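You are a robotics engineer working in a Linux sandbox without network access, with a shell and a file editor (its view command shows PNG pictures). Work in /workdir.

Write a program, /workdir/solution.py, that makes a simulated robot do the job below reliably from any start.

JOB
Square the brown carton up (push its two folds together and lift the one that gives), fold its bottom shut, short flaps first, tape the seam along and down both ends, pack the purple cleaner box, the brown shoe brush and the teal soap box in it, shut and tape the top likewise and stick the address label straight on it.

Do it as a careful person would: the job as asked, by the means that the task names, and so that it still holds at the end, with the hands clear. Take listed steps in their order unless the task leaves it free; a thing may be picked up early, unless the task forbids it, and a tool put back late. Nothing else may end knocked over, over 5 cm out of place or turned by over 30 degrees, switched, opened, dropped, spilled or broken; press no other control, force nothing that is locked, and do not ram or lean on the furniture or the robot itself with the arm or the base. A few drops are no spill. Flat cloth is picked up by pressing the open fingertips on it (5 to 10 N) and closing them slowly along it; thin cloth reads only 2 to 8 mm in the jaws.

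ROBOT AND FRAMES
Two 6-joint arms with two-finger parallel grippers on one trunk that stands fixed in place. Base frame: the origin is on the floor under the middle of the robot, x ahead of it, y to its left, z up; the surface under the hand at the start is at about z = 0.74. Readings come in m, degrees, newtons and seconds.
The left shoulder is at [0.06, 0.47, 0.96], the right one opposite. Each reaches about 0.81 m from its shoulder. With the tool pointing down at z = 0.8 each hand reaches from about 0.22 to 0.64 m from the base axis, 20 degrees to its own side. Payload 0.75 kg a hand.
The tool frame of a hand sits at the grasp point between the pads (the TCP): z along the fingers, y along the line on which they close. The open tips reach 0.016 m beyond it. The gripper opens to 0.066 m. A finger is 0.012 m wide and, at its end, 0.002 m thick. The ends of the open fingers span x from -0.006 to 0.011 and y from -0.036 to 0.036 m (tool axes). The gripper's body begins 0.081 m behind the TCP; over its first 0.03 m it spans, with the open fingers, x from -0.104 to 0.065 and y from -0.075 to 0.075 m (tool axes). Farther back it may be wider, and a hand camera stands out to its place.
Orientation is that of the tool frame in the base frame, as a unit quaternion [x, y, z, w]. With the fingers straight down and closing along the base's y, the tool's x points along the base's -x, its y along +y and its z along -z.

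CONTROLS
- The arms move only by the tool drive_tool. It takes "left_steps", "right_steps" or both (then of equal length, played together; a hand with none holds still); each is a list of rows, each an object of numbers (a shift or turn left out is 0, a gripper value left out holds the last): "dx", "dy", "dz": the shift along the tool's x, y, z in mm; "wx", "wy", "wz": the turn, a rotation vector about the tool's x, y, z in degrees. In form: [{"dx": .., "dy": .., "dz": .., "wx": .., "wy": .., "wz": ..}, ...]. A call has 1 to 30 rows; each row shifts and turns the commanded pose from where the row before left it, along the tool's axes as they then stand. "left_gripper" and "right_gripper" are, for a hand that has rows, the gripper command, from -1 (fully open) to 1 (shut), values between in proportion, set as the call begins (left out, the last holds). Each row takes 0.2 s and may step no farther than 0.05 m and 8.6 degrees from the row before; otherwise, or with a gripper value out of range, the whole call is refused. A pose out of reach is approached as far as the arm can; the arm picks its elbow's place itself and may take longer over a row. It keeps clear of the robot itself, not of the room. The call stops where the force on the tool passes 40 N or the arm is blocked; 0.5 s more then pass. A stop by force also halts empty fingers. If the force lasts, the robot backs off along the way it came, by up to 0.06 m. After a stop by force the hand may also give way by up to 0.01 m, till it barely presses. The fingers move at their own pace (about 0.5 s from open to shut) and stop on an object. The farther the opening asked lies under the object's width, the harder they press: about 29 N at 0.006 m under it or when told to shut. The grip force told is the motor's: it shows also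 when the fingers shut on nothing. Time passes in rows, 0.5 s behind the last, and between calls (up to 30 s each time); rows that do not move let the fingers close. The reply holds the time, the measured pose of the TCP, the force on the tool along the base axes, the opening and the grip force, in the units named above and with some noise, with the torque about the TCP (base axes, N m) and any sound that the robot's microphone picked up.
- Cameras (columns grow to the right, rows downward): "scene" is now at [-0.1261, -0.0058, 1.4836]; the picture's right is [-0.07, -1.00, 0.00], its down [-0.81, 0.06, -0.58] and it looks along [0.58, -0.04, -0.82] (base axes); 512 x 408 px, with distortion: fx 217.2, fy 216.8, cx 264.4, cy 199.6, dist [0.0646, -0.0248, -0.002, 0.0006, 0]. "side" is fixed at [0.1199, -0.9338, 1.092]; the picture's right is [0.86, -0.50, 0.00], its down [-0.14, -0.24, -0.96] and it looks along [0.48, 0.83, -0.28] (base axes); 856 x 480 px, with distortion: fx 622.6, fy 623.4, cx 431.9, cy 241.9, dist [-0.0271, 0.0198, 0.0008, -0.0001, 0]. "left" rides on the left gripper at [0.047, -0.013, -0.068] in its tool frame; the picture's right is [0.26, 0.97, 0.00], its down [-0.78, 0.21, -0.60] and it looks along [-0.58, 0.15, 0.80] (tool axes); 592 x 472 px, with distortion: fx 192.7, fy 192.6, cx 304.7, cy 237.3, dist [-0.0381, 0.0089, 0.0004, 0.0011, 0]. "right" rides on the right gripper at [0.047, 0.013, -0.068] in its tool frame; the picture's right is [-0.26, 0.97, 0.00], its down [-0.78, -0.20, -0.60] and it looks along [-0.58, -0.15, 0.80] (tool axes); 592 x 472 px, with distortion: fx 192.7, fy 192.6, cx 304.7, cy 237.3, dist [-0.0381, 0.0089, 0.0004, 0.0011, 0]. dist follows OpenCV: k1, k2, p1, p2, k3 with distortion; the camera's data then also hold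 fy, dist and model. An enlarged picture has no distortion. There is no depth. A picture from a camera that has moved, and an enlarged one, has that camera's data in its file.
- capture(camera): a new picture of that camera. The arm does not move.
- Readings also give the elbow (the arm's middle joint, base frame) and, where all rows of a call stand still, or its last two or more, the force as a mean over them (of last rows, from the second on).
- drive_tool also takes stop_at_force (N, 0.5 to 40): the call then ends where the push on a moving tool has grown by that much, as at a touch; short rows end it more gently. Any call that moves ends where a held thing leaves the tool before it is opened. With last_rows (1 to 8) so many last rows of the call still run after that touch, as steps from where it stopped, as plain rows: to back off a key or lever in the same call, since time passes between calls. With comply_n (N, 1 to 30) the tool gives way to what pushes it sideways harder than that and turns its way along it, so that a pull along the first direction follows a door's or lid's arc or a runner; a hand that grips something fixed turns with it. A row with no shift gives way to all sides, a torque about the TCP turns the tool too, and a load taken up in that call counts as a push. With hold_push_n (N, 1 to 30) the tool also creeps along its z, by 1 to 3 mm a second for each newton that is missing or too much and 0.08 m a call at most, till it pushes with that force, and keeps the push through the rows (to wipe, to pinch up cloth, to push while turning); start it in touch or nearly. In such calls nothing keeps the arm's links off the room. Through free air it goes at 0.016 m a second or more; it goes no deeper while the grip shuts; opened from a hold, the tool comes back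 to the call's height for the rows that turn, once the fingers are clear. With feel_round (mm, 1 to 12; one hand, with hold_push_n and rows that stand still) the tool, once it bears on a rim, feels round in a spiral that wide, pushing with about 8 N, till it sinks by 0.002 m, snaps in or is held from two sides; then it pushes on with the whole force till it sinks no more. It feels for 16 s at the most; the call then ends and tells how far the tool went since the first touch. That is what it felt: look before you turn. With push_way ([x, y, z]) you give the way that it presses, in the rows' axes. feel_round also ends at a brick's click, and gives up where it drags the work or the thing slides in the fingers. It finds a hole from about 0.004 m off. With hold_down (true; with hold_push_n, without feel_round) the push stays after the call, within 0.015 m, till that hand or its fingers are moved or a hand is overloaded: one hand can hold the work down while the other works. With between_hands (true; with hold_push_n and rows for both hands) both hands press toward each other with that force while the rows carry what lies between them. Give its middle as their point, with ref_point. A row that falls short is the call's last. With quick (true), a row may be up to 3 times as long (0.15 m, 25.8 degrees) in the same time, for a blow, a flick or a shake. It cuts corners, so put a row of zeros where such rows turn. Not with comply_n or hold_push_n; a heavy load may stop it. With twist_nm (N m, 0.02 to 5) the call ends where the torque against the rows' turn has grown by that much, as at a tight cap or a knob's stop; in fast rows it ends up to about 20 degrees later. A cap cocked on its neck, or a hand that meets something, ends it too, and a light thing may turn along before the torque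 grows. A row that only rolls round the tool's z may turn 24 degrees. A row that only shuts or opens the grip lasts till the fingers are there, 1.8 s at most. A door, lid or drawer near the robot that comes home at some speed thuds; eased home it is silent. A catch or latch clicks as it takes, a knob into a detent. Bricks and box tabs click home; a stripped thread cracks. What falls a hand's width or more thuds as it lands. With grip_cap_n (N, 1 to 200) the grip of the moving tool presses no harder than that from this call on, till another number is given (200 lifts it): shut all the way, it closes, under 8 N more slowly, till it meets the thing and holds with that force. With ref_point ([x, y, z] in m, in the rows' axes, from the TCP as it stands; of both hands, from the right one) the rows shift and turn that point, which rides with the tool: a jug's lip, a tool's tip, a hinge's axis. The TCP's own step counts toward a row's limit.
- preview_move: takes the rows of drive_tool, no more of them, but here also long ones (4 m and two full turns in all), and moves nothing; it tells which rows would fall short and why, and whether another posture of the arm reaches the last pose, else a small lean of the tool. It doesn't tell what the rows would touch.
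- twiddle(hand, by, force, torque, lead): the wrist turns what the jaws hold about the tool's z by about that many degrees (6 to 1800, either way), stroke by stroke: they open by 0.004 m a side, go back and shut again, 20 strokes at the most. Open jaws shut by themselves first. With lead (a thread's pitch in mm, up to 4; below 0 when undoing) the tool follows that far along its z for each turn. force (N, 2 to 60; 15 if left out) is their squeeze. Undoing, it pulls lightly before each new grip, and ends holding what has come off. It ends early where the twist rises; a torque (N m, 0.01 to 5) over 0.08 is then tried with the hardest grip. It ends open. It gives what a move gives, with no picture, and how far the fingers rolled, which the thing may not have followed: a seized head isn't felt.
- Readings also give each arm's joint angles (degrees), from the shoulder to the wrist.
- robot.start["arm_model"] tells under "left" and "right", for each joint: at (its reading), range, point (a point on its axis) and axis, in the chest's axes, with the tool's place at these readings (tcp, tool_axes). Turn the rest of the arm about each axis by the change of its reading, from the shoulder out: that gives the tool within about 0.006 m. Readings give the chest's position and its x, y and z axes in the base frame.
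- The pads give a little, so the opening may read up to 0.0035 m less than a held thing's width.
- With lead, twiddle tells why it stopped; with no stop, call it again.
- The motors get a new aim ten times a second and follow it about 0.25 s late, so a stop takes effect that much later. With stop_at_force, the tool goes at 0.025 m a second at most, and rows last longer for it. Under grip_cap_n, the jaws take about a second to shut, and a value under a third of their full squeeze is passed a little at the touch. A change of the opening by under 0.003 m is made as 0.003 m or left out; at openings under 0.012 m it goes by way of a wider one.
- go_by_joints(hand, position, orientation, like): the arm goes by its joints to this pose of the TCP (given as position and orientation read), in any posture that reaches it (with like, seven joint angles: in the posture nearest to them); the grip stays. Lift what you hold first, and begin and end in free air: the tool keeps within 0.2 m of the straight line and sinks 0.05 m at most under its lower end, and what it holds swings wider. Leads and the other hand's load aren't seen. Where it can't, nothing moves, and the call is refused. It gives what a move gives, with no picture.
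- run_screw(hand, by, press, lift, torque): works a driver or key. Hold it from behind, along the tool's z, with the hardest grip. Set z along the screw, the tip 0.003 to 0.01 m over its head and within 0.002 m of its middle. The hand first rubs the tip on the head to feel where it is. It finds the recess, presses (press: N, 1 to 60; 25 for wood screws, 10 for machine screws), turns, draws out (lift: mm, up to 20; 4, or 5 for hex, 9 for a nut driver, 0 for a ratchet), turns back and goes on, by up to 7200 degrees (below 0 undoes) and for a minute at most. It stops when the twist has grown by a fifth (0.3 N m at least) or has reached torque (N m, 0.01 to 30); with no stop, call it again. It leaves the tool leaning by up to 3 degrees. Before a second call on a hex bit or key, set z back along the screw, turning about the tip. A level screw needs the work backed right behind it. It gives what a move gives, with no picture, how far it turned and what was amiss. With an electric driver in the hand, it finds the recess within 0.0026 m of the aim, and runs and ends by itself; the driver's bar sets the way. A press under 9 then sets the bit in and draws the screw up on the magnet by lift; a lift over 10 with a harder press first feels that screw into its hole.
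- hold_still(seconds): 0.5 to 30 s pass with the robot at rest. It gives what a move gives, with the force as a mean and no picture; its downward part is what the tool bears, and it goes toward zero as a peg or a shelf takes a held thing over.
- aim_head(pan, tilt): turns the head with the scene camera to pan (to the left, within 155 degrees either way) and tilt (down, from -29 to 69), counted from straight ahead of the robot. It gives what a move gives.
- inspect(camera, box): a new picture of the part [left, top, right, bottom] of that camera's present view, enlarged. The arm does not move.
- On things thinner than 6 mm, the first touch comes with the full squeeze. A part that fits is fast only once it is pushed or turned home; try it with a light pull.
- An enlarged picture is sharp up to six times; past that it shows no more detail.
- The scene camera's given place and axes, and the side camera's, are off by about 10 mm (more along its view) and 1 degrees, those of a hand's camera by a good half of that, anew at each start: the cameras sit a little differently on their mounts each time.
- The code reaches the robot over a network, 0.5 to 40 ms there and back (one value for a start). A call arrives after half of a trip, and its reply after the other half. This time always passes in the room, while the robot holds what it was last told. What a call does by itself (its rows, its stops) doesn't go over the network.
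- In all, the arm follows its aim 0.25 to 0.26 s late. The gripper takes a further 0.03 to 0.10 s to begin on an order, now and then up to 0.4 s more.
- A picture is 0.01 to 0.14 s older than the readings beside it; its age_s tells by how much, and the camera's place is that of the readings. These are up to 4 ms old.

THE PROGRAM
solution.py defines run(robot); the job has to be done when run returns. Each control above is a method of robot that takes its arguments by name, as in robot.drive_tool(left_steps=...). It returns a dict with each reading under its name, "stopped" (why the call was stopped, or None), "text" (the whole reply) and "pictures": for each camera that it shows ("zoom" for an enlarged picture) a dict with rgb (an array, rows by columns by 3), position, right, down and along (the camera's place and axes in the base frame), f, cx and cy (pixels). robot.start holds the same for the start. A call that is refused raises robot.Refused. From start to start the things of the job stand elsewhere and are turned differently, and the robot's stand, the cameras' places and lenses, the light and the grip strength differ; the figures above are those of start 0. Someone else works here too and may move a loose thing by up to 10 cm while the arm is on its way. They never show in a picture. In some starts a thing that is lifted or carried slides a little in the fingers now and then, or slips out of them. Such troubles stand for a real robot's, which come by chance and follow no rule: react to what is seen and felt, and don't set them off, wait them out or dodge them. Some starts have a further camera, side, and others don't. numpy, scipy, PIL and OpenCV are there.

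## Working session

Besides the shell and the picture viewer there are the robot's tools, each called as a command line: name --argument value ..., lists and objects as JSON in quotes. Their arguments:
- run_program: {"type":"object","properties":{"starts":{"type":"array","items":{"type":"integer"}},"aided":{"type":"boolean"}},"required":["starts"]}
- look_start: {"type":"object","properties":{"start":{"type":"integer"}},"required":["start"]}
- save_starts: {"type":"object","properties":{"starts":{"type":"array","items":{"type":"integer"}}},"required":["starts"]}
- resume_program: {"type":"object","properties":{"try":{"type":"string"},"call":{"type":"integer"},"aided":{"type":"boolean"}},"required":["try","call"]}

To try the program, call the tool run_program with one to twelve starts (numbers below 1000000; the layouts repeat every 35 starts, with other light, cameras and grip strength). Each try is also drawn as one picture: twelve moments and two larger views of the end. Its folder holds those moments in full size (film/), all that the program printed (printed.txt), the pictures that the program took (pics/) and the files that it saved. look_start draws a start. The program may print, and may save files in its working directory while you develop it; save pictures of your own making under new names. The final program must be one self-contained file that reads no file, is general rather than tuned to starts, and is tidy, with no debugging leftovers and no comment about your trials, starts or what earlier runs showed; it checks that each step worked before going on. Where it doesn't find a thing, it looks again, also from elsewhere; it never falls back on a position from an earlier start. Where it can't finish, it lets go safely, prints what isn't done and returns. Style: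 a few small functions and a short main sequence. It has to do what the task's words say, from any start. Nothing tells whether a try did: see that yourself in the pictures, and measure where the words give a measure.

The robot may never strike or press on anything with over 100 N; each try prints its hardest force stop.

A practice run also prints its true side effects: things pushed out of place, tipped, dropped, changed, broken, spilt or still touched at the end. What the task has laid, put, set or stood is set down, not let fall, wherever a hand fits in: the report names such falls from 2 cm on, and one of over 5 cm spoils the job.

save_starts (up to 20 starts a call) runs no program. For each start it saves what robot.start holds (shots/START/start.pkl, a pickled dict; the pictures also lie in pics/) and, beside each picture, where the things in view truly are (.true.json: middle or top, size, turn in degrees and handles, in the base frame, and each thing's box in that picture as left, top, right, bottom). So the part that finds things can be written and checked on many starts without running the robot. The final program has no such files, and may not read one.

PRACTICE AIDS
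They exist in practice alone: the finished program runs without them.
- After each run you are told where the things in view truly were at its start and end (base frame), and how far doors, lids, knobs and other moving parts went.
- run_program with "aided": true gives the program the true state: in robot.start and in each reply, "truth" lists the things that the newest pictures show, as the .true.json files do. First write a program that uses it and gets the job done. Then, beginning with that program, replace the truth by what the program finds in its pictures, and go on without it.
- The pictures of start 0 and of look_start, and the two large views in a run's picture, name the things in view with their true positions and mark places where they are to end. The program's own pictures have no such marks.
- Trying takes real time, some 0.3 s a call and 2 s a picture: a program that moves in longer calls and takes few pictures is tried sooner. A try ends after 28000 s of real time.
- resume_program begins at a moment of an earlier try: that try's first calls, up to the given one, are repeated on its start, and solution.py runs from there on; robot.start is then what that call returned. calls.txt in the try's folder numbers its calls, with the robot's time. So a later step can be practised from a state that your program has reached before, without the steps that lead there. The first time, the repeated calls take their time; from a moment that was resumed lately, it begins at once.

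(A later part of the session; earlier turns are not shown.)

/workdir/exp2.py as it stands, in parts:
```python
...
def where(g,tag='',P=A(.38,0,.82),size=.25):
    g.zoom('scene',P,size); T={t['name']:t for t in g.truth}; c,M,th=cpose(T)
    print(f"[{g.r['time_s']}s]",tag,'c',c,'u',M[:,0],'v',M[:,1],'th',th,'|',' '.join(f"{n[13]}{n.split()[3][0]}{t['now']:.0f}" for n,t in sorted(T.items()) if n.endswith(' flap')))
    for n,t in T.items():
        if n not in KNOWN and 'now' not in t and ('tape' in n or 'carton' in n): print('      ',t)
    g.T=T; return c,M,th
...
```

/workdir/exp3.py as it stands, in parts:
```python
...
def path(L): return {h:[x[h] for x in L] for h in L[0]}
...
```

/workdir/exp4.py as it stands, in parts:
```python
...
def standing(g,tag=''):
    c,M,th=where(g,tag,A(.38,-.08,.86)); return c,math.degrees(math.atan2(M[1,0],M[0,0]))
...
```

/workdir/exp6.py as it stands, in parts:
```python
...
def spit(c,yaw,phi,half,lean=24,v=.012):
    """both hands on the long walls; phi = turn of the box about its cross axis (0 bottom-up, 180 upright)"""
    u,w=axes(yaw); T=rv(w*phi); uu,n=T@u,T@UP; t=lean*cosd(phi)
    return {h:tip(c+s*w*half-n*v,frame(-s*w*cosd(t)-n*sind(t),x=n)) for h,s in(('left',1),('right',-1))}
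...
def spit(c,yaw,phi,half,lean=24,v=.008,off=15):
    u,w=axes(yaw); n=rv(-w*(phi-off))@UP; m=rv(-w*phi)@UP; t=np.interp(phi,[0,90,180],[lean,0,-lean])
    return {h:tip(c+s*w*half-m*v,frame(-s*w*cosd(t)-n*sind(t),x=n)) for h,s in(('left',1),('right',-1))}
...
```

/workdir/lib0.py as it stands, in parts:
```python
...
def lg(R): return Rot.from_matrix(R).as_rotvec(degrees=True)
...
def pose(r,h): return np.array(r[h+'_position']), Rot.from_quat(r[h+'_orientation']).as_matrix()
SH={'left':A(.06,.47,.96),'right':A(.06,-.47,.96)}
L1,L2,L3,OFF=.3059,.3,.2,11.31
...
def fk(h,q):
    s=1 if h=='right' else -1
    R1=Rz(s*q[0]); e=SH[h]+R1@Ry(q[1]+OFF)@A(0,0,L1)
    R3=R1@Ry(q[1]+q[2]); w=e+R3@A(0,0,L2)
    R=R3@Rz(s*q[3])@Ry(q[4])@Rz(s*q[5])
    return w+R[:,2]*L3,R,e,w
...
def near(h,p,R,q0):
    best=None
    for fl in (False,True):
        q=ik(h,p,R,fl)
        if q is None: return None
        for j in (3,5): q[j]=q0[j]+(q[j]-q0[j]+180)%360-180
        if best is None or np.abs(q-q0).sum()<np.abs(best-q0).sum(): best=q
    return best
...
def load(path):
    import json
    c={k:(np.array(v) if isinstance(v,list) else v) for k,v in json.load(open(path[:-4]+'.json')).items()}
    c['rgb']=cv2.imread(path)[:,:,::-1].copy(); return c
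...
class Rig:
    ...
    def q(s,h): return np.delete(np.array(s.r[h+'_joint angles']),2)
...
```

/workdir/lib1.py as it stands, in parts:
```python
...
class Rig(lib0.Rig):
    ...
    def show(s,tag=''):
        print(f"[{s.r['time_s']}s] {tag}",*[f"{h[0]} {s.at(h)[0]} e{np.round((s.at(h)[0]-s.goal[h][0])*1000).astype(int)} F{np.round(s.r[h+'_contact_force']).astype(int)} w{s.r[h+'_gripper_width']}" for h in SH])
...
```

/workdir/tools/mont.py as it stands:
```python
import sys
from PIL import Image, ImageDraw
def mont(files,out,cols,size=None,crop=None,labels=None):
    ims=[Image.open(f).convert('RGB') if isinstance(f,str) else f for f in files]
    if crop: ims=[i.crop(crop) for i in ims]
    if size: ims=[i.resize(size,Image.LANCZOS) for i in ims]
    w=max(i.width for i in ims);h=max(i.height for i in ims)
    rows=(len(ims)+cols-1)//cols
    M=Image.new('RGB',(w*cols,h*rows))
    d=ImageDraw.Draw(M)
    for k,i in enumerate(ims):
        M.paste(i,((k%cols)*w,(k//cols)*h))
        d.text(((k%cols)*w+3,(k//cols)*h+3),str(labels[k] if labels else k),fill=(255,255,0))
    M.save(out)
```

```bash
cd /workdir; cat exp1.py exp2.py exp3.py exp4.py exp5.py exp6.py solution.py
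```

```text
from lib0 import *
Z=.74
def truth(g,cam='scene'):
    g.snap(cam); return {t['name']:t for t in g.truth}
def down(yaw_jaw): return Rz(yaw_jaw-90)@DOWN
def best(g,h,p,Rs):
    q0=g.q(h); return max(Rs,key=lambda R:(margin(near(h,p,R,q0))>3,-np.linalg.norm(lg(g.cmd[h][1].T@R))))
def gap(w): return float(np.clip(1-2*w/.066,-1,1))
def reach(g,n=2,**W):
    for i in range(n):
        m={h:g.at(h) for h in W}
        if all(np.linalg.norm(m[h][0]-W[h][0])<.002 for h in W): break
        g.go(**{h:(g.cmd[h][0]+W[h][0]-m[h][0],W[h][1]@m[h][1].T@g.cmd[h][1]) for h in W})
def park(g,t,xy,yaw):
    c=A(*t['centre']); p=A(c[0],c[1],.764); R=best(g,'left',p,[down(t['yaw']+90),down(t['yaw']-90)])
    g.go(left=[(p+UP*.09,R),(p+UP*.05,R)],lg_=gap(t['size'][1]+.018)); reach(g,left=(p+UP*.05,R))
    g.go(left=(g.cmd['left'][0]-UP*.05,None),mm=20); reach(g,left=(p,R)); g.show('at')
    g.go(lg_=1,wait=3); g.show('grip')
    R2=best(g,'left',A(*xy,.764),[Rz(yaw-t['yaw'])@R,Rz(yaw+180-t['yaw'])@R])
    g.go(left=[(p+UP*.09,R),(A(*xy,.85),R2),(A(*xy,.78),R2)]); reach(g,left=(A(*xy,.764),R2)); g.show('put')
    g.go(lg_=gap(t['size'][1]+.018),wait=2); g.go(left=(A(*xy,.86),R2))
def carton(T):
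    t=T['brown carton']; return A(*t['centre']),t['yaw']
def look(g,tag,P=A(.38,0,.8),size=.3):
    g.show(tag); g.zoom('scene',P,size); return g.state()
def square(g,c,yaw,top=125):
    u=Rz(yaw)@A(1,0,0); v=np.cross(UP,u); o=A(c[0],c[1],Z)
    def L(t,a,h):
        z=u*math.sin(math.radians(t))-UP*math.cos(math.radians(t)); return tip(o+u*a+UP*h,frame(z,y=v))
    def Rr(t,a,h,w=.036):
        z=-u*math.sin(math.radians(t))-UP*math.cos(math.radians(t)); R=frame(z,x=-v)
        return tip(o+u*a+UP*h+R[:,1]*w/2,R)
    def C(th,pre=.012):
        t=np.interp(th,[0,50],[22,45]); s=.036*math.tan(math.radians(t))*min(1,th/30); r=.15-pre
        return Rr(t,.11+r*math.cos(math.radians(th))-s*math.sin(math.radians(t)),.003+r*math.sin(math.radians(th))-s*math.cos(math.radians(t)))
    g.go(left=L(25,-.125,.04),right=Rr(22,.275,.04),lg_=-1,rg=gap(.036))
    g.go(left=L(25,-.125,.003),right=Rr(22,.275,.003),mm=20); reach(g,left=L(25,-.125,.003),right=Rr(22,.275,.003))
    bl=g.cmd['left'][0]-L(25,-.125,.003)[0]; br=g.cmd['right'][0]-Rr(22,.275,.003)[0]; print(bl,br)
    B=lambda w,b:(w[0]+b,w[1])
    look(g,'ready')
    g.go(left=B(L(25,-.107,.003),bl),right=B(C(0),br),mm=6); look(g,'push')
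    g.go(right=[C(t) for t in(6,12,20,30)],mm=10); look(g,'30')
    g.go(right=[C(t) for t in(40,50,60)],left=L(40,-.107,.005),mm=15); look(g,'60')
    g.go(right=[C(t) for t in(70,80,90)],left=[L(48,-.107,.01),L(55,-.107,.02),L(62,-.107,.03)],mm=15); look(g,'90')
    g.go(right=[C(t) for t in(100,)],left=L(62,-.115,.03),mm=15); look(g,'100')
    g.go(left=L(62,-.2,.05))
    g.go(right=[C(t) for t in np.linspace(108,top,3)],mm=15); look(g,'top')
    p,R=g.cmd['right']
    g.go(right=[(p+UP*.04+u*.04,R),(p+UP*.08+u*.15,R)],mm=15); look(g,'off')
    g.r=g.robot.hold_still(seconds=5); look(g,'later')
from lib1 import *
def square(g,c,yaw,top=125):
    u=Rz(yaw)@A(1,0,0); v=np.cross(UP,u); o=A(c[0],c[1],Z)
    def W(s,t,a,h,w):
        R=frame(-s*u*sind(t)-UP*cosd(t),x=-v); return tip(o+u*a+UP*h+s*R[:,1]*w,R)
    L=lambda t,a,h:W(-1,t,a,h+zl,0); Rr=lambda a,h:W(1,35,a,h+zr,.033); zl=zr=0
    g.go(left=L(40,-.125,.03),right=Rr(.275,.03),lg_=1,rg=-1)
    g.go(left=L(40,-.125,.006),right=Rr(.275,.006),mm=10); g.go(left=L(40,-.125,-.002),right=Rr(.275,-.002),mm=3); g.show('touch')
    zl,zr=g.at('left')[0][2]-L(40,0,0)[0][2],g.at('right')[0][2]-Rr(0,0)[0][2]; print(zl,zr)
    def C(th):
        pre=np.interp(th,[0,15,40,70],[.010,.010,.006,.002]); r=.15-np.interp(th,[15,60],[0,.004])
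        return Rr(.11+r*cosd(th)-pre,.004+r*sind(th))
    g.go(left=L(40,-.12,.002),right=Rr(.27,.0095),mm=10); g.show('hover')
    g.go(left=L(40,-.104,.002),right=C(2),mm=6); look(g,'push')
    g.go(right=[C(t) for t in(7,12,18)],mm=8); look(g,'18')
    g.go(right=[C(t) for t in(25,32,40,50,60)],left=[L(40,-.106,.002),L(40,-.109,.002),L(42,-.112,.003),L(45,-.114,.004)],mm=15); look(g,'60')
    g.go(right=[C(t) for t in(70,80,90)],left=[L(50,-.114,.01),L(56,-.114,.02),L(62,-.114,.03)],mm=15); look(g,'90')
    g.go(right=[C(t) for t in(100,)],left=L(62,-.12,.03),mm=15); look(g,'100')
    g.go(left=L(62,-.2,.05))
    g.go(right=[C(t) for t in np.linspace(108,top,3)],mm=15); look(g,'top')
    p,R=g.goal['right']
    g.go(right=[(p+UP*.04+u*.06,R),(p+UP*.08+u*.17,R)],mm=15); look(g,'off')
    g.r=g.robot.hold_still(seconds=5); look(g,'later')
def cpose(T):
    th=[t['now'] if 'left' in n or 'right' in n else 180-t['now'] for n,t in T.items() if n.endswith(' wall')]; th=th[0] if th else 90
    e=A(cosd(th),0,sind(th)); n=A(-sind(th),0,cosd(th)); V=A(0,1,0)
    mid={'front':-.075*e-A(0,0,.002),'back':.075*e+A(0,0,.002),'left':A(-.11,0,0)+.002*n,'right':A(.11,0,0)-.002*n}
    P=[];Q=[]
    for k,m in mid.items():
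        w=T.get('brown carton' if k=='front' else f'brown carton {k} wall')
        if w: P.append(m); Q.append(w['centre'])
        for f,s in(('top',1),('bottom',-1)):
            t=T.get(f'brown carton {k} {f} flap')
            if t: P.append(m+V*s*(.046 if k in('front','back') else .042)); Q.append(t['pivot'])
    P,Q=np.array(P),np.array(Q); R=Rot.align_vectors(Q-Q.mean(0),P-P.mean(0))[0].as_matrix(); c=Q.mean(0)-R@P.mean(0)
    return c,R,th
def where(g,tag='',P=A(.38,0,.82),size=.25):
    g.zoom('scene',P,size); T={t['name']:t for t in g.truth}; c,M,th=cpose(T)
    print(f"[{g.r['time_s']}s]",tag,'c',c,'u',M[:,0],'v',M[:,1],'th',th,'|',' '.join(f"{n[13]}{n.split()[3][0]}{t['now']:.0f}" for n,t in sorted(T.items()) if n.endswith(' flap')))
    for n,t in T.items():
        if n not in KNOWN and 'now' not in t and ('tape' in n or 'carton' in n): print('      ',t)
    g.T=T; return c,M,th
def squeeze(c,u,phi,half,t=55):
    fwd=np.cross(UP,u); n=fwd*cosd(phi)-UP*sind(phi)
    return {h:tip(c+s*u*half,frame(-s*u*sind(t)+n*cosd(t),x=s*u)) for h,s in(('left',-1),('right',1))}
def roll(g,c,u,h1,to,phis=(38,128),u2=A(0,-1,0),pre=.006):
    u=unit([u[0],u[1],0]); half=.114+.004
    def path(L): return {h:[x[h] for x in L] for h in SH}
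    g.swing(**squeeze(c+UP*.07,u,phis[0],half+.06),flip=True,lg_=-1,rg=-1); g.go(**squeeze(c,u,phis[0],half+.025),settle=1)
    g.go(**squeeze(c,u,phis[0],half-pre),mm=8); g.show('squeezed')
    end=A(*to,Z+h1); L=[]
    for k in np.linspace(0,1,7):
        p=c+(end-c)*k; p[2]=Z+.16
        L.append(squeeze(p,unit(u+(u2-u)*k),phis[0]+(phis[1]-phis[0])*k,half-pre))
    L.append(squeeze(end+UP*.01,u2,phis[1],half-pre))
    g.go(**path(L[:4]),mm=25); g.show('mid'); where(g,'mid')
    g.go(**path(L[4:]),mm=25)
    g.go(**squeeze(end,u2,phis[1],half-pre),mm=8); g.show('down')
    g.go(**path([squeeze(end,u2,phis[1],half+.02),squeeze(end+UP*.04,u2,phis[1],half+.06)]),mm=15)
from exp2 import *
def path(L): return {h:[x[h] for x in L] for h in L[0]}
def lying(yaw): u=Rz(yaw)@A(1,0,0); return np.column_stack([u,np.cross(UP,u),UP])
def clamp(c,yaw,phi,half):
    u=Rz(yaw)@A(1,0,0); w=rv(-u*phi)@np.cross(UP,u); n=np.cross(u,w); lean=35*cosd(phi)
    return {h:tip(c+s*u*half,frame(-s*u*cosd(lean)-n*sind(lean),y=-s*w)) for h,s in(('left',-1),('right',1))}
def roll(g,c,yaw,end,yaw2,phis=(45,135),pre=.010,high=.16):
    half=.117
    g.swing(**clamp(c+UP*.08,yaw,phis[0],half+.04),lg_=-1,rg=-1); g.go(**clamp(c,yaw,phis[0],half+.02),settle=1); where(g,'pre')
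    g.go(**clamp(c,yaw,phis[0],half-pre),mm=6); g.show('squeezed'); where(g,'squeezed')
    n=round((phis[1]-phis[0])/15); L=[]
    for k in np.linspace(0,1,n+1):
        p=c+(end-c)*k; p[2]=max(p[2]+.02,Z+high-abs(k-.5)*.08)
        L.append(clamp(p,yaw+(yaw2-yaw)*k,phis[0]+(phis[1]-phis[0])*k,half-pre))
    g.go(**path(L[:1]),mm=15); g.show('lift'); where(g,'lift')
    g.go(**path(L[1:n//2+1]),mm=25); g.show('mid'); where(g,'mid')
    g.go(**path(L[n//2+1:]),mm=25); g.show('up'); where(g,'up')
    g.go(**clamp(end,yaw2,phis[1],half-pre),mm=8); g.show('down'); where(g,'down')
    g.go(**path([clamp(end,yaw2,phis[1],half+.02),clamp(end+UP*.08,yaw2,phis[1],half+.05)]),mm=15); where(g,'free')
def pinchpose(c,M,a=54,depth=.022,back=0,end=-1,low=0.):
    u,v,w=M.T; n=-end*v*cosd(a)-w*sind(a)
    return {h:tip(c+s*u*.112+end*v*(.117-depth+back)-w*low,frame(n,x=-w)) for h,s in(('left',-1),('right',1))}
def standup(g,c,y0,to,yaw):
    M=lying(y0)
    g.go(**{h:(g.goal[h][0]*A(1,1,0)+UP*1.0,None) for h in SH})
    g.swing(**pinchpose(c+UP*.15,M,back=.04),lg_=gap(.035),rg=gap(.035)); g.go(**pinchpose(c,M,back=.035),settle=1); g.show('pre'); where(g,'pre')
    g.go(**pinchpose(c,M),mm=10,settle=1); where(g,'in'); g.go(lg_=1,rg=1,wait=3); g.show('pinched'); where(g,'pinched')
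    end=A(*to,Z+.121); L=[]
    for k in np.linspace(0,1,7):
        p=c+(end-c)*k; p[2]=Z+np.interp(k,[0,.3,.7,1],[.10,.15,.16,.16])
        L.append(pinchpose(p,lying(y0+(yaw-y0)*k)@Rx(-70*k)))
    g.go(**path(L[:2]),mm=25); g.show('lift'); where(g,'lift')
    g.go(**path(L[2:4]),mm=25); g.show('mid'); where(g,'mid')
    g.go(**path(L[4:]),mm=25); g.show('up'); where(g,'up')
    M2=lying(yaw)@Rx(-90)
    g.go(**pinchpose(end+UP*.03,M2,a=34),grip_cap_n=3,lg_=1,rg=1,wait=5); g.show('weak'); where(g,'weak')
    g.go(**pinchpose(end,M2,a=34),mm=6); g.show('down'); where(g,'down')
    g.go(lg_=gap(.03),rg=gap(.03),wait=2,grip_cap_n=200); g.go(**pinchpose(end,M2,back=.05,a=10),mm=20); where(g,'free')
from exp3 import *
def axes(yaw): u=Rz(yaw)@A(1,0,0); return u,np.cross(UP,u)
def hinge(c,yaw,s,short,rim):
    """hinge point and inward direction of a flap; s=-1/+1 side along u (short) or across (long)"""
    d=axes(yaw)[0 if short else 1]
    return A(c[0],c[1],rim)+s*d*(.110 if short else .075),-s*d
def onflap(H,inw,ang,r,tilt,x,off=.005,side=0,lean=0):
    e=UP*cosd(ang)+inw*sind(ang); n=UP*sind(ang)-inw*cosd(ang); t=np.cross(UP,inw)
    z=(inw*sind(tilt)-UP*cosd(tilt))*cosd(lean)-x*sind(lean)
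    return tip(H+e*r+n*off+t*side,frame(z,x=x))
def shorts(c,yaw,rim,angs,r=.055,off=.005):
    u,w=axes(yaw)
    return {'left':onflap(*hinge(c,yaw,-1,True,rim),angs[0],r,np.interp(angs[0],[0,90,140],[40,32,28]),-w,off),
            'right':onflap(*hinge(c,yaw,1,True,rim),angs[1],r,np.interp(angs[1],[0,90,140],[0,8,14]),-w,off+np.interp(angs[1],[0,60],[.008,0]),lean=np.interp(angs[1],[30,110],[25,3]))}
def longs(c,yaw,rim,angs,r=.06,off=.005,side=0):
    u,w=axes(yaw)
    return {h:onflap(*hinge(c,yaw,s,False,rim),a,r,45,-u,off,side) for h,s,a in(('left',1,angs[0]),('right',-1,angs[1]))}
def turn(g,c,yaw,to,yaw2):
    def P(c,yaw,up=0):
        u,w=axes(yaw); return {h:tip(A(c[0],c[1],Z+.121+.092+up)+s*u*.112,frame(-UP*cosd(a)-w*sind(a),x=-w)) for h,s,a in(('left',-1,10),('right',1,-25))}
    g.go(**P(c,yaw,.045),lg_=gap(.04),rg=gap(.04),settle=1); g.go(**P(c,yaw),mm=20); g.go(lg_=1,rg=1,wait=3); where(g,'pinched')
    g.go(**path([P(c[:2]+(np.array(to)-c[:2])*k,yaw+(yaw2-yaw)*k,.02) for k in np.linspace(0,1,8)]),mm=25); where(g,'turned')
    g.go(**P(to,yaw2,.002),mm=6); g.go(lg_=gap(.04),rg=gap(.04),wait=2); g.go(**P(to,yaw2,.045),mm=25)
def standing(g,tag=''):
    c,M,th=where(g,tag,A(.38,-.08,.86)); return c,math.degrees(math.atan2(M[1,0],M[0,0]))
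def wedge(c,yaw,z,off=-.035):
    u,w=axes(yaw); return tip(A(c[0],c[1],z)+w*off,frame(-UP,x=w))
def fold_longs(g,rim):
    c,yaw=standing(g,'start')
    L=lambda a,**k:longs(c,yaw,rim+.004,(a,a),**k)
    g.go(left=(g.goal['left'][0]+A(-.02,.05,.04),None))
    g.swing(left=L(-35,r=.14)['left'],right=wedge(c,yaw,rim+.11),rg=-1)
    g.go(left=L(-15)['left'],right=wedge(c,yaw,rim+.03),settle=1); standing(g,'pre')
    g.go(right=wedge(c,yaw,rim-.012),mm=10); g.show(); standing(g,'wedged')
    for a in (20,60,90): g.go(left=[L(x)['left'] for x in(a-15,a)],mm=12); g.show(); standing(g,str(a))
    g.go(right=wedge(c,yaw,rim+.11)); g.swing(right=L(-35,r=.14)['right'],rg=1); g.go(right=L(-15)['right'],settle=1); standing(g,'pre')
    g.go(right=[L(a)['right'] for a in(10,35,60,90)],mm=15); g.show(); standing(g,'both')
    g.go(**L(105),mm=8); g.r=g.robot.hold_still(seconds=8); g.show(); standing(g,'held')
    g.go(**path([L(70),L(30,r=.09)])); standing(g,'off')
def crease(c,yaw,rim,ang,up=0,out=0):
    u,w=axes(yaw); P={}
    for h,s in(('left',-1),('right',1)):
        H,inw=hinge(c,yaw,s,True,rim); t=np.interp(ang,[0,90,152],[40,35,27]); r=np.interp(ang,[0,90,120,152],[.052,.042,.045,.054]); off=np.interp(ang,[60,120,152],[.005,-.003,-.014])
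        p,R=onflap(H,inw,ang,r,t,-w,off); P[h]=(p-.033*(inw*cosd(t)+UP*sind(t))+UP*up-inw*out,R)
    return P
def fold_shorts(g,rim):
    c,yaw=standing(g,'start'); S=lambda a,**k:crease(c,yaw,rim,a,**k)
    g.go(**{h:(g.goal[h][0]+A(0,s*.05,.0),None) for h,s in(('left',1),('right',-1))},lg_=-1,rg=-1)
    g.swing(**S(-15,up=.06,out=.02)); g.go(**S(-15),settle=1); standing(g,'pre')
    g.go(**path([S(a) for a in np.linspace(0,152,9)]),mm=15); g.show('in'); standing(g,'in')
    g.r=g.robot.hold_still(seconds=9)
    g.go(**path([S(a) for a in (130,100)]+[S(90,up=.03),S(90,up=.14,out=.04)]),mm=30); standing(g,'off')
def turn2(g,to,yaw2):
    c,yaw=standing(g,'start')
    def P(c,yaw,up=0):
        u,w=axes(yaw); return {h:tip(A(c[0],c[1],Z+.121+.096+up)+s*(w*.077-u*.05),frame(-UP*cosd(a)+u*sind(a),x=-s*u)) for h,s,a in(('left',1,25),('right',-1,0))}
    g.swing(**P(c,yaw,.06),lg_=gap(.04),rg=gap(.04),settle=1); g.go(**P(c,yaw),mm=20); g.go(lg_=1,rg=1,wait=3); standing(g,'pinched')
    g.go(**path([P(c[:2]+(np.array(to)-c[:2])*k,yaw+(yaw2-yaw)*k,.02) for k in np.linspace(0,1,8)]),mm=25); standing(g,'turned')
    g.go(**P(to,yaw2,.002),mm=6); g.go(lg_=gap(.04),rg=gap(.04),wait=2); g.go(**P(to,yaw2,.06),mm=25)
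def fold_longs(g,rim):
    c,yaw=standing(g,'start'); u,w=axes(yaw)
    L=lambda a,**k:longs(c,yaw,rim+.004,(a,a),**k)
    g.go(**{h:(g.goal[h][0]+s*w*.05,None) for h,s in(('left',1),('right',-1))},lg_=1,rg=1)
    g.swing(**L(-30,r=.15)); g.go(**L(-18),settle=1); standing(g,'pre')
    for a in (20,60,90): g.go(**path([L(x) for x in(a-15,a)]),mm=12); g.show(); standing(g,str(a))
    g.go(**L(108),mm=8); g.r=g.robot.hold_still(seconds=8); g.show(); standing(g,'held')
    g.go(**path([L(70),L(30,r=.09)])); standing(g,'off')
from exp4 import *
from exp_gun import ROLLER,inhand
def gunR(gam,t):
    a=-(UP*cosd(gam)+t*sind(gam)); c=np.cross(UP,t); return np.column_stack([a,np.cross(c,a),c])
def gripR(beta): return frame(A(sind(beta),0,-cosd(beta)),y=A(0,-1,0))
def inhand(g):
    t={t['name']:t for t in g.truth}['red tape gun']; p,R=g.at('right')
    c=R.T@(A(*t['centre'])-p); d=unit(c-R.T@(A(*t['handles'][0])-p))
    cc=unit(np.cross(d,A(0,-1,0))); Gt=np.column_stack([d,np.cross(cc,d),cc])@Rz(-math.degrees(math.atan2(.0176,.093)))
    return c+Gt@ROLLER,Gt
def gunrep(g,tag=''):
    g.snap('right'); ih=inhand(g); p,R=g.at('right'); G=R@ih[1]
    print('   ',tag,'roller',p+R@ih[0],'a',G[:,0],'c',G[:,2],'| in tool',ih[0],'beta %.1f skew %.1f'%(math.degrees(math.atan2(ih[1][2,0],ih[1][0,0])),math.degrees(math.asin(ih[1][1,0]))))
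    for t in g.truth:
        if 'tape' in t['name'] and t['name']!='red tape gun': print(t)
    return ih
def getgun(g,c,yaw,a=-.05):
    G=Rz(yaw); p=A(*c)+G@A(a,-.0176,-.002); R=G@gripR(0)
    g.go(right=(g.goal['right'][0]+A(0,-.1,.03),None))
    g.swing(right=(p+UP*.14,R),rg=gap(.055)); g.go(right=(p+UP*.04,R),settle=1); g.go(right=(p,R),mm=15,settle=1); g.go(rg=1,wait=3); g.show('grip'); gunrep(g)
    g.go(right=[(p+UP*.19*sind(b)+G[:,0]*.19*(1-cosd(b)),R) for b in(15,30,45)]+[(p+UP*.22+G[:,0]*.05,R)],mm=20); gunrep(g,'lifted')
def holdat(P,G,ih): R=G@ih[1].T; return (P-R@ih[0],R)
def straddle(c,yaw,top,at=-.02,tilt=45):
    u,w=axes(yaw); return tip(A(c[0],c[1],top)+u*at,frame(u*sind(tilt)-UP*cosd(tilt),y=w))
if __name__=='__main__':
    c=A(.374,-.087,.911); u,w=axes(-23.7)
    Gt=gripR(41).T; ih=(Gt@(ROLLER-A(-.05,-.0176,0)),Gt)
    for P,gam in((c+.16*u+UP*.05,0),(c+.126*u-UP*.06,0),(c+.126*u+UP*.012,0),(c+UP*.012,30),(c-.126*u+UP*.012,55),(c-.126*u-UP*.06,55),(c-.126*u-UP*.06,15)):
        print(gam,[ik('right',*holdat(P,gunR(gam,-u),ih),f) for f in(0,1)])
    print(ik('left',*straddle(c,-23.7,.911)),ik('left',*straddle(c,-23.7,.98)))
    G=Rz(-7); p=A(.424,-.369,.769)+G@A(-.05,-.0176,-.004); R=G@gripR(41)
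    print([ik('right',p+UP*z,R,1) for z in(0,.16)])
def steady(c,yaw,top,at,tilt=40):
    u,w=axes(yaw); return tip(A(c[0],c[1],top)+u*at,frame(-w*sind(tilt)-UP*cosd(tilt),x=w))
def steady(c,yaw,top,at,tilt=45,az=-80):
    u,w=axes(yaw); d=axes(az)[0]; return tip(A(c[0],c[1],top)+u*at,frame(d*sind(tilt)-UP*cosd(tilt),x=-d))
from exp5 import *
def putgun(g,c,yaw,ih):
    G=Rz(yaw); P=A(*c)+G@ROLLER; p,R=holdat(P,G,ih)
    g.swing(right=(p+UP*.16,R)); g.go(right=(p+UP*.03,R),settle=1); gunrep(g,'above'); g.go(right=(p-UP*.006,R),mm=5); gunrep(g,'down'); g.show()
    g.go(rg=gap(.055),wait=2); g.go(right=(p-R[:,2]*.12,R),mm=20); g.snap('right'); print([t for t in g.truth if t['name']=='red tape gun'])
def spit(c,yaw,phi,half,lean=24,v=.012):
    """both hands on the long walls; phi = turn of the box about its cross axis (0 bottom-up, 180 upright)"""
    u,w=axes(yaw); T=rv(w*phi); uu,n=T@u,T@UP; t=lean*cosd(phi)
    return {h:tip(c+s*w*half-n*v,frame(-s*w*cosd(t)-n*sind(t),x=n)) for h,s in(('left',1),('right',-1))}
if __name__=='__main__':
    for sg in(1,-1):
      for h in SH:
        q=None; print(sg,h)
        for k in np.linspace(0,1,7):
            P=spit(A(.39,-.099+.06*k,.861+.07*sind(180*k)-.07*k),-30+10*k,sg*180*k,.079)[h]
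            q=[ik(h,*P,f) for f in(0,1)] if q is None else [near(h,*P,x) for x in q]; print(np.round(q[0]),np.round(q[1]))
def spit(c,yaw,phi,half,lean=24,v=.008,off=15):
    u,w=axes(yaw); n=rv(-w*(phi-off))@UP; m=rv(-w*phi)@UP; t=np.interp(phi,[0,90,180],[lean,0,-lean])
    return {h:tip(c+s*w*half-m*v,frame(-s*w*cosd(t)-n*sind(t),x=n)) for h,s in(('left',1),('right',-1))}
def flip(g,c,yaw,to,yaw2,pre=.012):
    half=.079+.003
    g.swing(**spit(c+UP*.1,yaw,0,half+.03),lg_=-1,rg=-1); g.go(**spit(c,yaw,0,half+.02),settle=1); where(g,'pre')
    g.go(**spit(c,yaw,0,half-pre),mm=5); g.show('squeezed'); where(g,'squeezed')
    end=A(*to,Z+.048); L=[]
    for k in np.linspace(0,1,13):
        m=min(1,k*2.5); p=c+(end-c)*m; p[2]=Z+np.interp(k,[0,.15,.35,.55,.8,1],[.145,.185,.185,.16,.15,.09])
        L.append(spit(p,yaw+(yaw2-yaw)*m,180*k,half-pre))
    for i,j in((0,1),(1,5),(5,9),(9,13)): g.go(**path(L[i:j]),mm=20); g.show(j); where(g,j)
    g.go(**spit(end+UP*.012,yaw2,180,half-pre),mm=15); g.go(**spit(end-UP*.002,yaw2,180,half-pre),mm=4); g.show('down'); where(g,'down')
    g.go(**path([spit(end,yaw2,180,half+.02),spit(end+UP*.14,yaw2,180,half+.05)]),mm=20); where(g,'free')
import sys
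sys.path.insert(0,'/workdir')
from exp6 import *
@guard
def run(robot):
    g=Rig(robot); c,yaw=standing(g,'start')
    P=lambda c,yaw,hf:spit(c,yaw,0,hf,lean=35,v=.036,off=0)['right']
    g.jump('left',A(.4,.2,1.0),down(30)); g.swing(right=P(c+UP*.1,yaw,.12),rg=-1); g.go(right=P(c,yaw,.1))
    to=A(.40,-.055,.861)
    g.go(right=[P(c+(to-c)*k,yaw+(-14-yaw)*k,.083) for k in(0,.25,.5,.75,1)],mm=8); g.go(right=P(to,-14,.12))
    c,yaw=standing(g,'pushed')
    flip(g,c,yaw,(.38,-.05),-16)
```

```bash
cd /workdir; cat tools/fric4.py; cat runs/052_start5/printed.txt | cut -c1-260; tail -30 runs/052_start5/calls.txt | cut -c1-200
```

```text
import sys,pickle,glob; sys.path.insert(0,'/workdir')
from lib0 import *
from scipy.optimize import least_squares
def loads(q):
    a,b=math.radians(q[1]+OFF),math.radians(q[1]+q[2]); c,d=math.radians(q[3]),math.radians(q[4])
    tool=math.sin(b)*math.cos(d)+math.cos(b)*math.cos(c)*math.sin(d)
    return math.sin(a),math.sin(b),tool
def model(x,l):
    sag=A(0,x[0]*l[0]+x[1]*l[1]+x[2]*l[2],x[3]*l[1]+x[4]*l[2],0,0,0)
    f=x[7:13]+np.abs(sag)*A(0,x[5],x[6],0,0,0)
    return sag,f
D={}
for run in sorted(glob.glob('runs/019_*')):
    log=pickle.load(open(run+'/log.pkl','rb'))
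    for h in SH:
        d=[]
        for l in log:
            q=np.delete(np.array(l['r'][h+'_joint angles']),2); qm=near(h,*pose(l['r'],h),q)
            (p0,R0),(p1,R1)=l['before'][h],l['cmd'][h]; w=lg(R0.T@R1)
            qs=[near(h,p0+(p1-p0)*t,R0@rv(w*t),q) for t in(0,.5,.8,1)]
            d.append((qm,[(a,loads(a)) for a in qs]))
        D[run,h]=d
def one(x,h,d,ret=False):
    r=[];pe=[];re=[]
    for k in range(1,len(d)):
        q=d[k-1][0].copy()
        for qc,l in d[k][1]:
            sag,f=model(x,l); q=np.clip(q,qc+sag-f,qc+sag+f)
        r.append((q-d[k][0]))
        if ret: a,b=fk(h,q),fk(h,d[k][0]); pe.append(a[0]-b[0]); re.append(lg(a[1]@b[1].T))
    return (np.array(r),np.array(pe),np.array(re)) if ret else np.ravel(r)
s=least_squares(lambda x:np.concatenate([one(x,h,d) for (r,h),d in D.items()]),A(1,.5,.2,.3,.1,.3,.1,.2,.6,.5,.3,.3,.3),max_nfev=15,loss='soft_l1',f_scale=.3)
print(np.round(s.x,2))
for (run,h),d in D.items():
    r,pe,re=one(s.x,h,d,True); print(run[5:],h,'res',r.mean(0),r.std(0),'mm',pe.mean(0)*1000,pe.std(0)*1000,'rot',re.mean(0),re.std(0))
state from /workdir/runs/051_start5/rig.pkl
[325.5s] start c [ 0.389 -0.099  0.861] u [ 0.868 -0.496 -0.   ] v [-0.  0. -1.] th 91.7 | bb90 bt1 fb90 ft1 lb96 rb96
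[344.1s] pushed c [ 0.426 -0.046  0.861] u [ 0.95  -0.311  0.   ] v [-0.    -0.001 -1.   ] th 91.7 | bb90 fb90 ft1 lb95 lt0 rb96 rt0
[353.9s] pre c [ 0.426 -0.046  0.861] u [ 0.95  -0.311  0.001] v [ 0.001 -0.001 -1.   ] th 91.7 | bb90 bt1 fb90 ft1 lb95 rb96 rt0
[356.0s] squeezed l [0.47  0.052 0.857] e[17 19 -3] F[-10  24   4] w0.0655 r [ 0.405 -0.136  0.852] e[ 5 -9 -7] F[-16 -24   7] w0.0658
[356.0s] squeezed c [ 0.428 -0.037  0.861] u [ 0.948 -0.319  0.001] v [ 0.001 -0.    -1.   ] th 91.7 | bb90 bt1 fb90 ft1 lb95 rb96 rt0
[357.2s] 1 l [0.468 0.054 0.882] e[15 20 -1] F[23  4 -6] w0.0655 r [ 0.403 -0.135  0.877] e[ 3 -7 -7] F[  6  -9 -10] w0.0658
[357.2s] 1 c [ 0.428 -0.037  0.861] u [ 0.949 -0.317  0.001] v [ 0.001 -0.    -1.   ] th 91.7 | bb90 bt1 fb90 ft1 lb95 rb96 rt0
[360.3s] 5 l [0.421 0.036 0.926] e[4 5 4] F[5 3 6] w0.0651 r [ 0.371 -0.132  0.935] e[ 2  2 13] F[-2  0 18] w0.0644
[360.3s] 5 c [ 0.418 -0.061  0.861] u [ 0.966 -0.257 -0.001] v [-0.001  0.001 -1.   ] th 91.7 | bb90 bt-1 fb90 ft3 lb95 lt0 rb96
   STOP stopped in row 6 (right hand): the force on the tool passed its limit at 40 N (the readings are from after the stop); the commanded pose is now the measured one
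HALT stopped in row 6 (right hand): the force on the tool passed its limit at 40 N (the readings are from after the stop); the commanded pose is now the measured one
277 317.1 s drive_tool
278 318.8 s drive_tool
279 319.6 s drive_tool
280 319.6 s capture
281 322.0 s drive_tool
282 322.0 s capture
283 323.3 s drive_tool
284 325.5 s drive_tool
285 325.5 s capture
286 325.6 s capture
287 325.6 s inspect
288 327.1 s go_by_joints
289 333.7 s drive_tool
290 339.4 s drive_tool
291 340.6 s drive_tool
292 343.4 s drive_tool
293 344.1 s drive_tool
294 344.2 s inspect
295 350.7 s drive_tool
296 351.7 s drive_tool
297 353.0 s drive_tool
298 353.9 s drive_tool
299 353.9 s inspect
300 356.0 s drive_tool
301 356.1 s inspect
302 357.2 s drive_tool
303 357.2 s inspect
304 360.3 s drive_tool
305 360.3 s inspect
306 362.0 s drive_tool
```

```bash
cd /workdir; cat > tools/stiff.py <<'E'
import sys,pickle,glob; sys.path.insert(0,'/workdir')
from lib0 import *
def jac(h,q):
    p0,R0=fk(h,q)[:2]; J=np.zeros((6,6))
    for j in range(6):
        d=np.zeros(6); d[j]=1e-3; p,R=fk(h,q+d)[:2]
        J[:3,j]=(p-p0)/math.radians(1e-3); J[3:,j]=np.radians(lg(R@R0.T))/math.radians(1e-3)
    return J
def loads(q):
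    a,b=math.radians(q[1]+OFF),math.radians(q[1]+q[2]); c,d=math.radians(q[3]),math.radians(q[4])
    tool=math.sin(b)*math.cos(d)+math.cos(b)*math.cos(c)*math.sin(d)
    return math.sin(a),math.sin(b),tool
if __name__=='__main__':
  for run in sorted(glob.glob('runs/019_*')):
    log=pickle.load(open(run+'/log.pkl','rb'))
    for h in SH:
        T=[];E=[];L=[]
        for l in log:
            r=l['r']; q=np.delete(np.array(r[h+'_joint angles']),2); qm=near(h,*pose(r,h),q); qc=near(h,*l['cmd'][h],q)
            T.append(jac(h,qm).T@np.r_[r[h+'_contact_force'],r[h+'_ft_torque']]); E.append(qc-qm); L.append(loads(qm))
        T,E,L=map(np.array,(T,E,L)); print(run,h,len(T))
        for j in range(6):
            X=np.c_[E[:,j],L,np.ones(len(T))]; x,*_=np.linalg.lstsq(X,T[:,j],rcond=None)
            print('  j',j+1,'Nm/deg',x,'res',np.std(X@x-T[:,j]).round(3),'std T',T[:,j].std().round(3),'std e',E[:,j].std().round(3))
E
python3 tools/stiff.py
```

```text
runs/019_start41 left 90
  j 1 Nm/deg [-0.378  1.342  2.581  0.323 -2.738] res 1.375 std T 1.477 std e 0.323
  j 2 Nm/deg [-0.54  -0.399  3.116  0.377 -2.695] res 1.085 std T 1.249 std e 0.938
  j 3 Nm/deg [-3.166  1.015  4.045 -0.766 -4.036] res 1.63 std T 2.76 std e 0.646
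  j 4 Nm/deg [ 0.076 -0.481 -0.899 -0.165  0.907] res 0.599 std T 0.631 std e 0.464
  j 5 Nm/deg [ 1.768  2.425  5.409  1.778 -5.442] res 1.683 std T 2.026 std e 0.448
  j 6 Nm/deg [-0.015  0.     0.014  0.024 -0.011] res 0.04 std T 0.041 std e 0.481
runs/019_start41 right 90
  j 1 Nm/deg [-0.792  1.226  1.487 -0.287 -1.672] res 1.06 std T 1.131 std e 0.315
  j 2 Nm/deg [-0.237  0.153  2.23   0.157 -1.781] res 1.068 std T 1.124 std e 0.921
  j 3 Nm/deg [-3.361  2.638  3.162  2.08  -4.809] res 2.169 std T 3.195 std e 0.616
  j 4 Nm/deg [-0.111 -0.302 -0.934  0.074  0.948] res 0.477 std T 0.5 std e 0.407
  j 5 Nm/deg [ 0.646  3.171  3.585  1.232 -3.94 ] res 1.842 std T 2.122 std e 0.535
  j 6 Nm/deg [-0.017  0.004 -0.033 -0.002  0.021] res 0.044 std T 0.045 std e 0.542
runs/019_start5 left 90
  j 1 Nm/deg [-0.37   1.486  2.662  0.536 -2.854] res 1.518 std T 1.627 std e 0.333
  j 2 Nm/deg [-0.295 -0.297  3.548  0.287 -2.811] res 1.161 std T 1.245 std e 0.872
  j 3 Nm/deg [-3.632  0.48   1.485 -1.001 -1.669] res 1.571 std T 3.09 std e 0.711
  j 4 Nm/deg [ 0.123 -0.735 -1.259 -0.209  1.31 ] res 0.661 std T 0.724 std e 0.489
  j 5 Nm/deg [ 1.86   2.427  4.73   1.94  -4.729] res 1.692 std T 2.135 std e 0.504
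  j 6 Nm/deg [-0.024 -0.014  0.054  0.003 -0.037] res 0.034 std T 0.036 std e 0.516
runs/019_start5 right 90
  j 1 Nm/deg [-0.65   1.217  1.057 -0.201 -1.32 ] res 1.091 std T 1.159 std e 0.321
  j 2 Nm/deg [-0.117  0.5    2.788  0.2   -2.259] res 1.144 std T 1.201 std e 0.871
  j 3 Nm/deg [-4.191  0.655  2.642  1.081 -4.152] res 1.871 std T 3.443 std e 0.668
  j 4 Nm/deg [ 0.121 -0.352 -1.007  0.087  0.901] res 0.53 std T 0.556 std e 0.382
  j 5 Nm/deg [ 0.991  3.25   4.714  1.247 -5.   ] res 1.863 std T 2.204 std e 0.554
  j 6 Nm/deg [ 0.007  0.008 -0.089  0.024  0.081] res 0.05 std T 0.051 std e 0.456
```

```bash
cd /workdir; cat > tools/stiff2.py <<'E'
import sys,pickle,glob; sys.path.insert(0,'/workdir'); sys.path.insert(0,'/workdir/tools')
from stiff import *
for run in sorted(glob.glob('runs/019_*')):
    log=pickle.load(open(run+'/log.pkl','rb'))
    for h in SH:
        X=[];Y=[];XT=[];YT=[]
        for l in log:
            r=l['r']; q=np.delete(np.array(r[h+'_joint angles']),2); qm=near(h,*pose(r,h),q); qc=near(h,*l['cmd'][h],q)
            if abs(qm[4])<20: continue
            Ji=np.linalg.inv(jac(h,qm)).T; e=qc-qm; L=loads(qm)
            cols=[Ji[:,j]*e[j] for j in range(6)]+[Ji[:,1]*x for x in L]+[Ji[:,2]*x for x in L[1:]]
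            M=np.array(cols).T; X.append(M[:3]); Y.append(r[h+'_contact_force']); XT.append(M[3:]); YT.append(r[h+'_ft_torque'])
        for nm,X,Y in(('F',X,Y),('T',XT,YT)):
            X=np.vstack(X);Y=np.concatenate(Y); x,*_=np.linalg.lstsq(X,Y,rcond=None); print(run,h,nm,x,'res',np.std(X@x-Y).round(2),'std',Y.std().round(2))
E
python3 tools/stiff2.py
```

```text
runs/019_start41 left F [-1.392 -1.897 -0.35  -1.183  1.431  1.242 -1.248 -1.529  0.391  0.296  0.659] res 4.4 std 6.89
runs/019_start41 left T [ 0.107 -0.015  0.097 -0.11  -0.372  0.024  0.085 -0.192  0.113  0.005  0.166] res 0.12 std 0.17
runs/019_start41 right F [-0.679 -2.281 -0.359 -0.554  0.081  0.319 -4.011  0.218 -2.688  0.376 -0.378] res 4.0 std 7.07
runs/019_start41 right T [ 0.138 -0.163  0.18  -0.102 -0.38   0.023 -0.037 -0.016  0.293  0.199  0.135] res 0.13 std 0.2
runs/019_start5 left F [-1.094 -1.665 -0.769 -0.577  0.975  0.758 -0.357 -1.366  0.464  0.017  0.759] res 4.62 std 7.34
runs/019_start5 left T [ 0.124  0.021  0.091 -0.068 -0.405  0.004  0.096 -0.193  0.099 -0.003  0.164] res 0.13 std 0.19
runs/019_start5 right F [-0.855 -1.901 -1.502 -0.527  0.386  0.351 -1.789 -0.417 -1.264 -0.436 -0.126] res 3.47 std 7.3
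runs/019_start5 right T [ 0.073 -0.072  0.064 -0.114 -0.344  0.033  0.121 -0.006  0.316  0.093  0.159] res 0.13 std 0.19
```

```bash
cd /workdir; cat tools/v.py; ls runs/052_start5/pics | head -30; python3 tools/v.py 052_start5 zoom - 3 0.9
```

```text
"""v.py RUN [kind] [idx list] [cols] [scale] -> view/m1.png"""
import sys,glob; sys.path.insert(0,'/workdir/tools')
from mont import mont
from PIL import Image
run=sorted(glob.glob("/workdir/runs/*"))[-1] if sys.argv[1]=="last" else sorted(glob.glob(f"/workdir/runs/{int(sys.argv[1]):03d}_*"))[0] if sys.argv[1].isdigit() else sys.argv[1]
kind=sys.argv[2] if len(sys.argv)>2 else 'zoom'
f=sorted(glob.glob(f'{run}/film/*.png')) if kind=='film' else sorted(glob.glob(f'{run}/pics/*{kind}.png')) if not kind.startswith('/') else sorted(glob.glob(f'{run}{kind}'))
idx=eval(sys.argv[3]) if len(sys.argv)>3 and sys.argv[3]!='-' else range(len(f))
f=[f[i] for i in idx if -len(f)<=i<len(f)]
cols=int(sys.argv[4]) if len(sys.argv)>4 else 3
sc=float(sys.argv[5]) if len(sys.argv)>5 else .7
ims=[Image.open(x).convert('RGB') for x in f]; ims=[i.resize((int(i.width*sc),int(i.height*sc)),Image.LANCZOS) for i in ims]
mont(ims,'/workdir/view/m1.png',cols,labels=[x.split('/')[-1][:-4] for x in f]); print(len(f),run)
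339_right.json
339_right.png
340_scene.json
340_scene.png
341_zoom.json
341_zoom.png
349_zoom.json
349_zoom.png
354_zoom.json
354_zoom.png
356_zoom.json
356_zoom.png
358_zoom.json
358_zoom.png
360_zoom.json
360_zoom.pngTraceback (most recent call last):
  File "/workdir/tools/v.py", line 13, in <module>
    mont(ims,'/workdir/view/m1.png',cols,labels=[x.split('/')[-1][:-4] for x in f]); print(len(f),run)
    ~~~~^^^^^^^^^^^^^^^^^^^^^^^^^^^^^^^^^^^^^^^^^^^^^^^^^^^^^^^^^^^^^^^^^^^^^^^^^^^
  File "/workdir/tools/mont.py", line 7, in mont
    w=max(i.width for i in ims);h=max(i.height for i in ims)
ValueError: max() iterable argument is empty
```

View /workdir/view/m1.png

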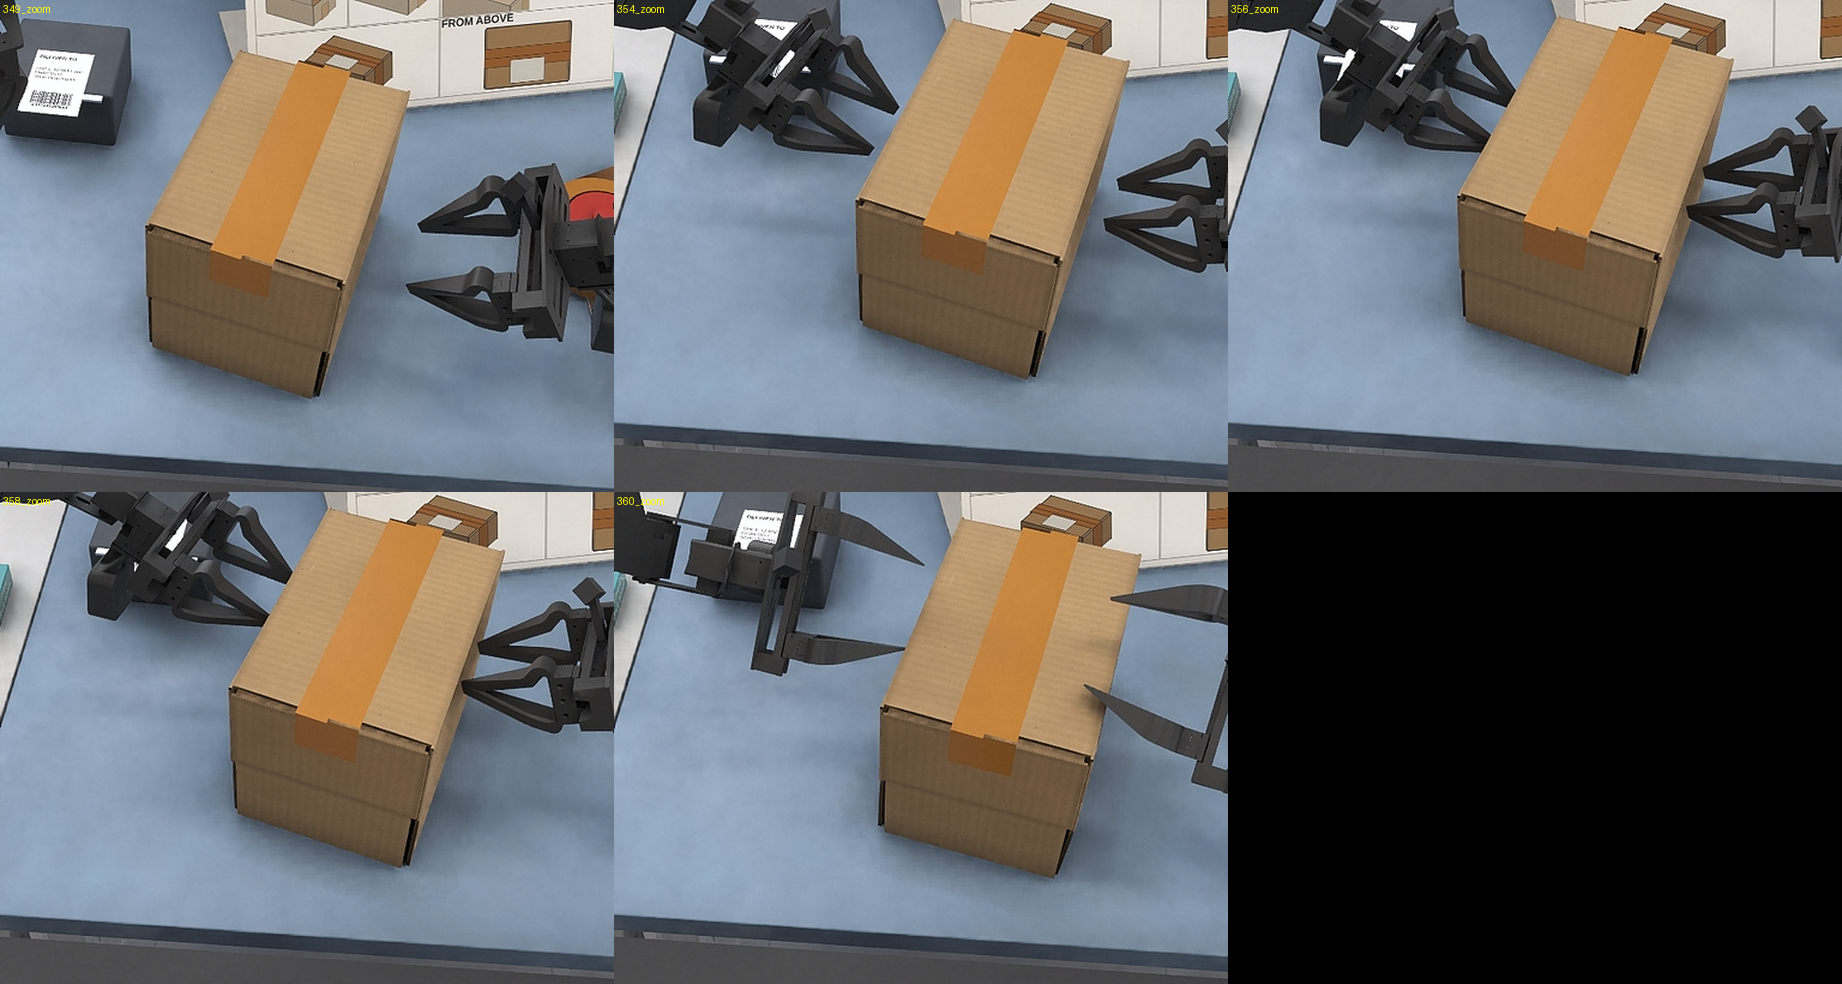

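```bash
cd /workdir
cat >> exp6.py <<'E'
def flip2(g,c,yaw,to,yaw2,F=12):
    half=.079+.003; kw=dict(between_hands=True,hold_push_n=F)
    g.go(**spit(c,yaw,0,half),mm=8); g.show('touch')
    g.go(**spit(c,yaw,0,half),wait=10,**kw); g.show('squeezed'); print(g.r['text']); where(g,'squeezed')
    end=A(*to,Z+.048); L=[]
    for k in np.linspace(0,1,13):
        m=min(1,k*2.5); p=c+(end-c)*m; p[2]=Z+np.interp(k,[0,.15,.35,.55,.8,1],[.145,.185,.185,.16,.15,.09])
        L.append(spit(p,yaw+(yaw2-yaw)*m,180*k,half))
    for i,j in((0,1),(1,5),(5,9),(9,13)):
        g.go(**path(L[i:j]),mm=20,**kw); g.show(j); cc,M,th=where(g,j)
        if cc[2]<.868 and j<6: return
    g.go(**spit(end+UP*.012,yaw2,180,half),mm=15,**kw); g.go(**spit(end-UP*.002,yaw2,180,half),mm=4,**kw); g.show('down'); where(g,'down')
    g.go(**path([spit(end,yaw2,180,half+.04),spit(end+UP*.14,yaw2,180,half+.06)]),mm=20); where(g,'free')
E
cat > solution.py <<'E'
import sys
sys.path.insert(0,'/workdir')
from exp6 import *
@guard
def run(robot):
    g=Rig(robot); c,yaw=standing(g,'start')
    flip2(g,c,yaw,(.38,-.05),-16)
E
```

```text
(no output)
```

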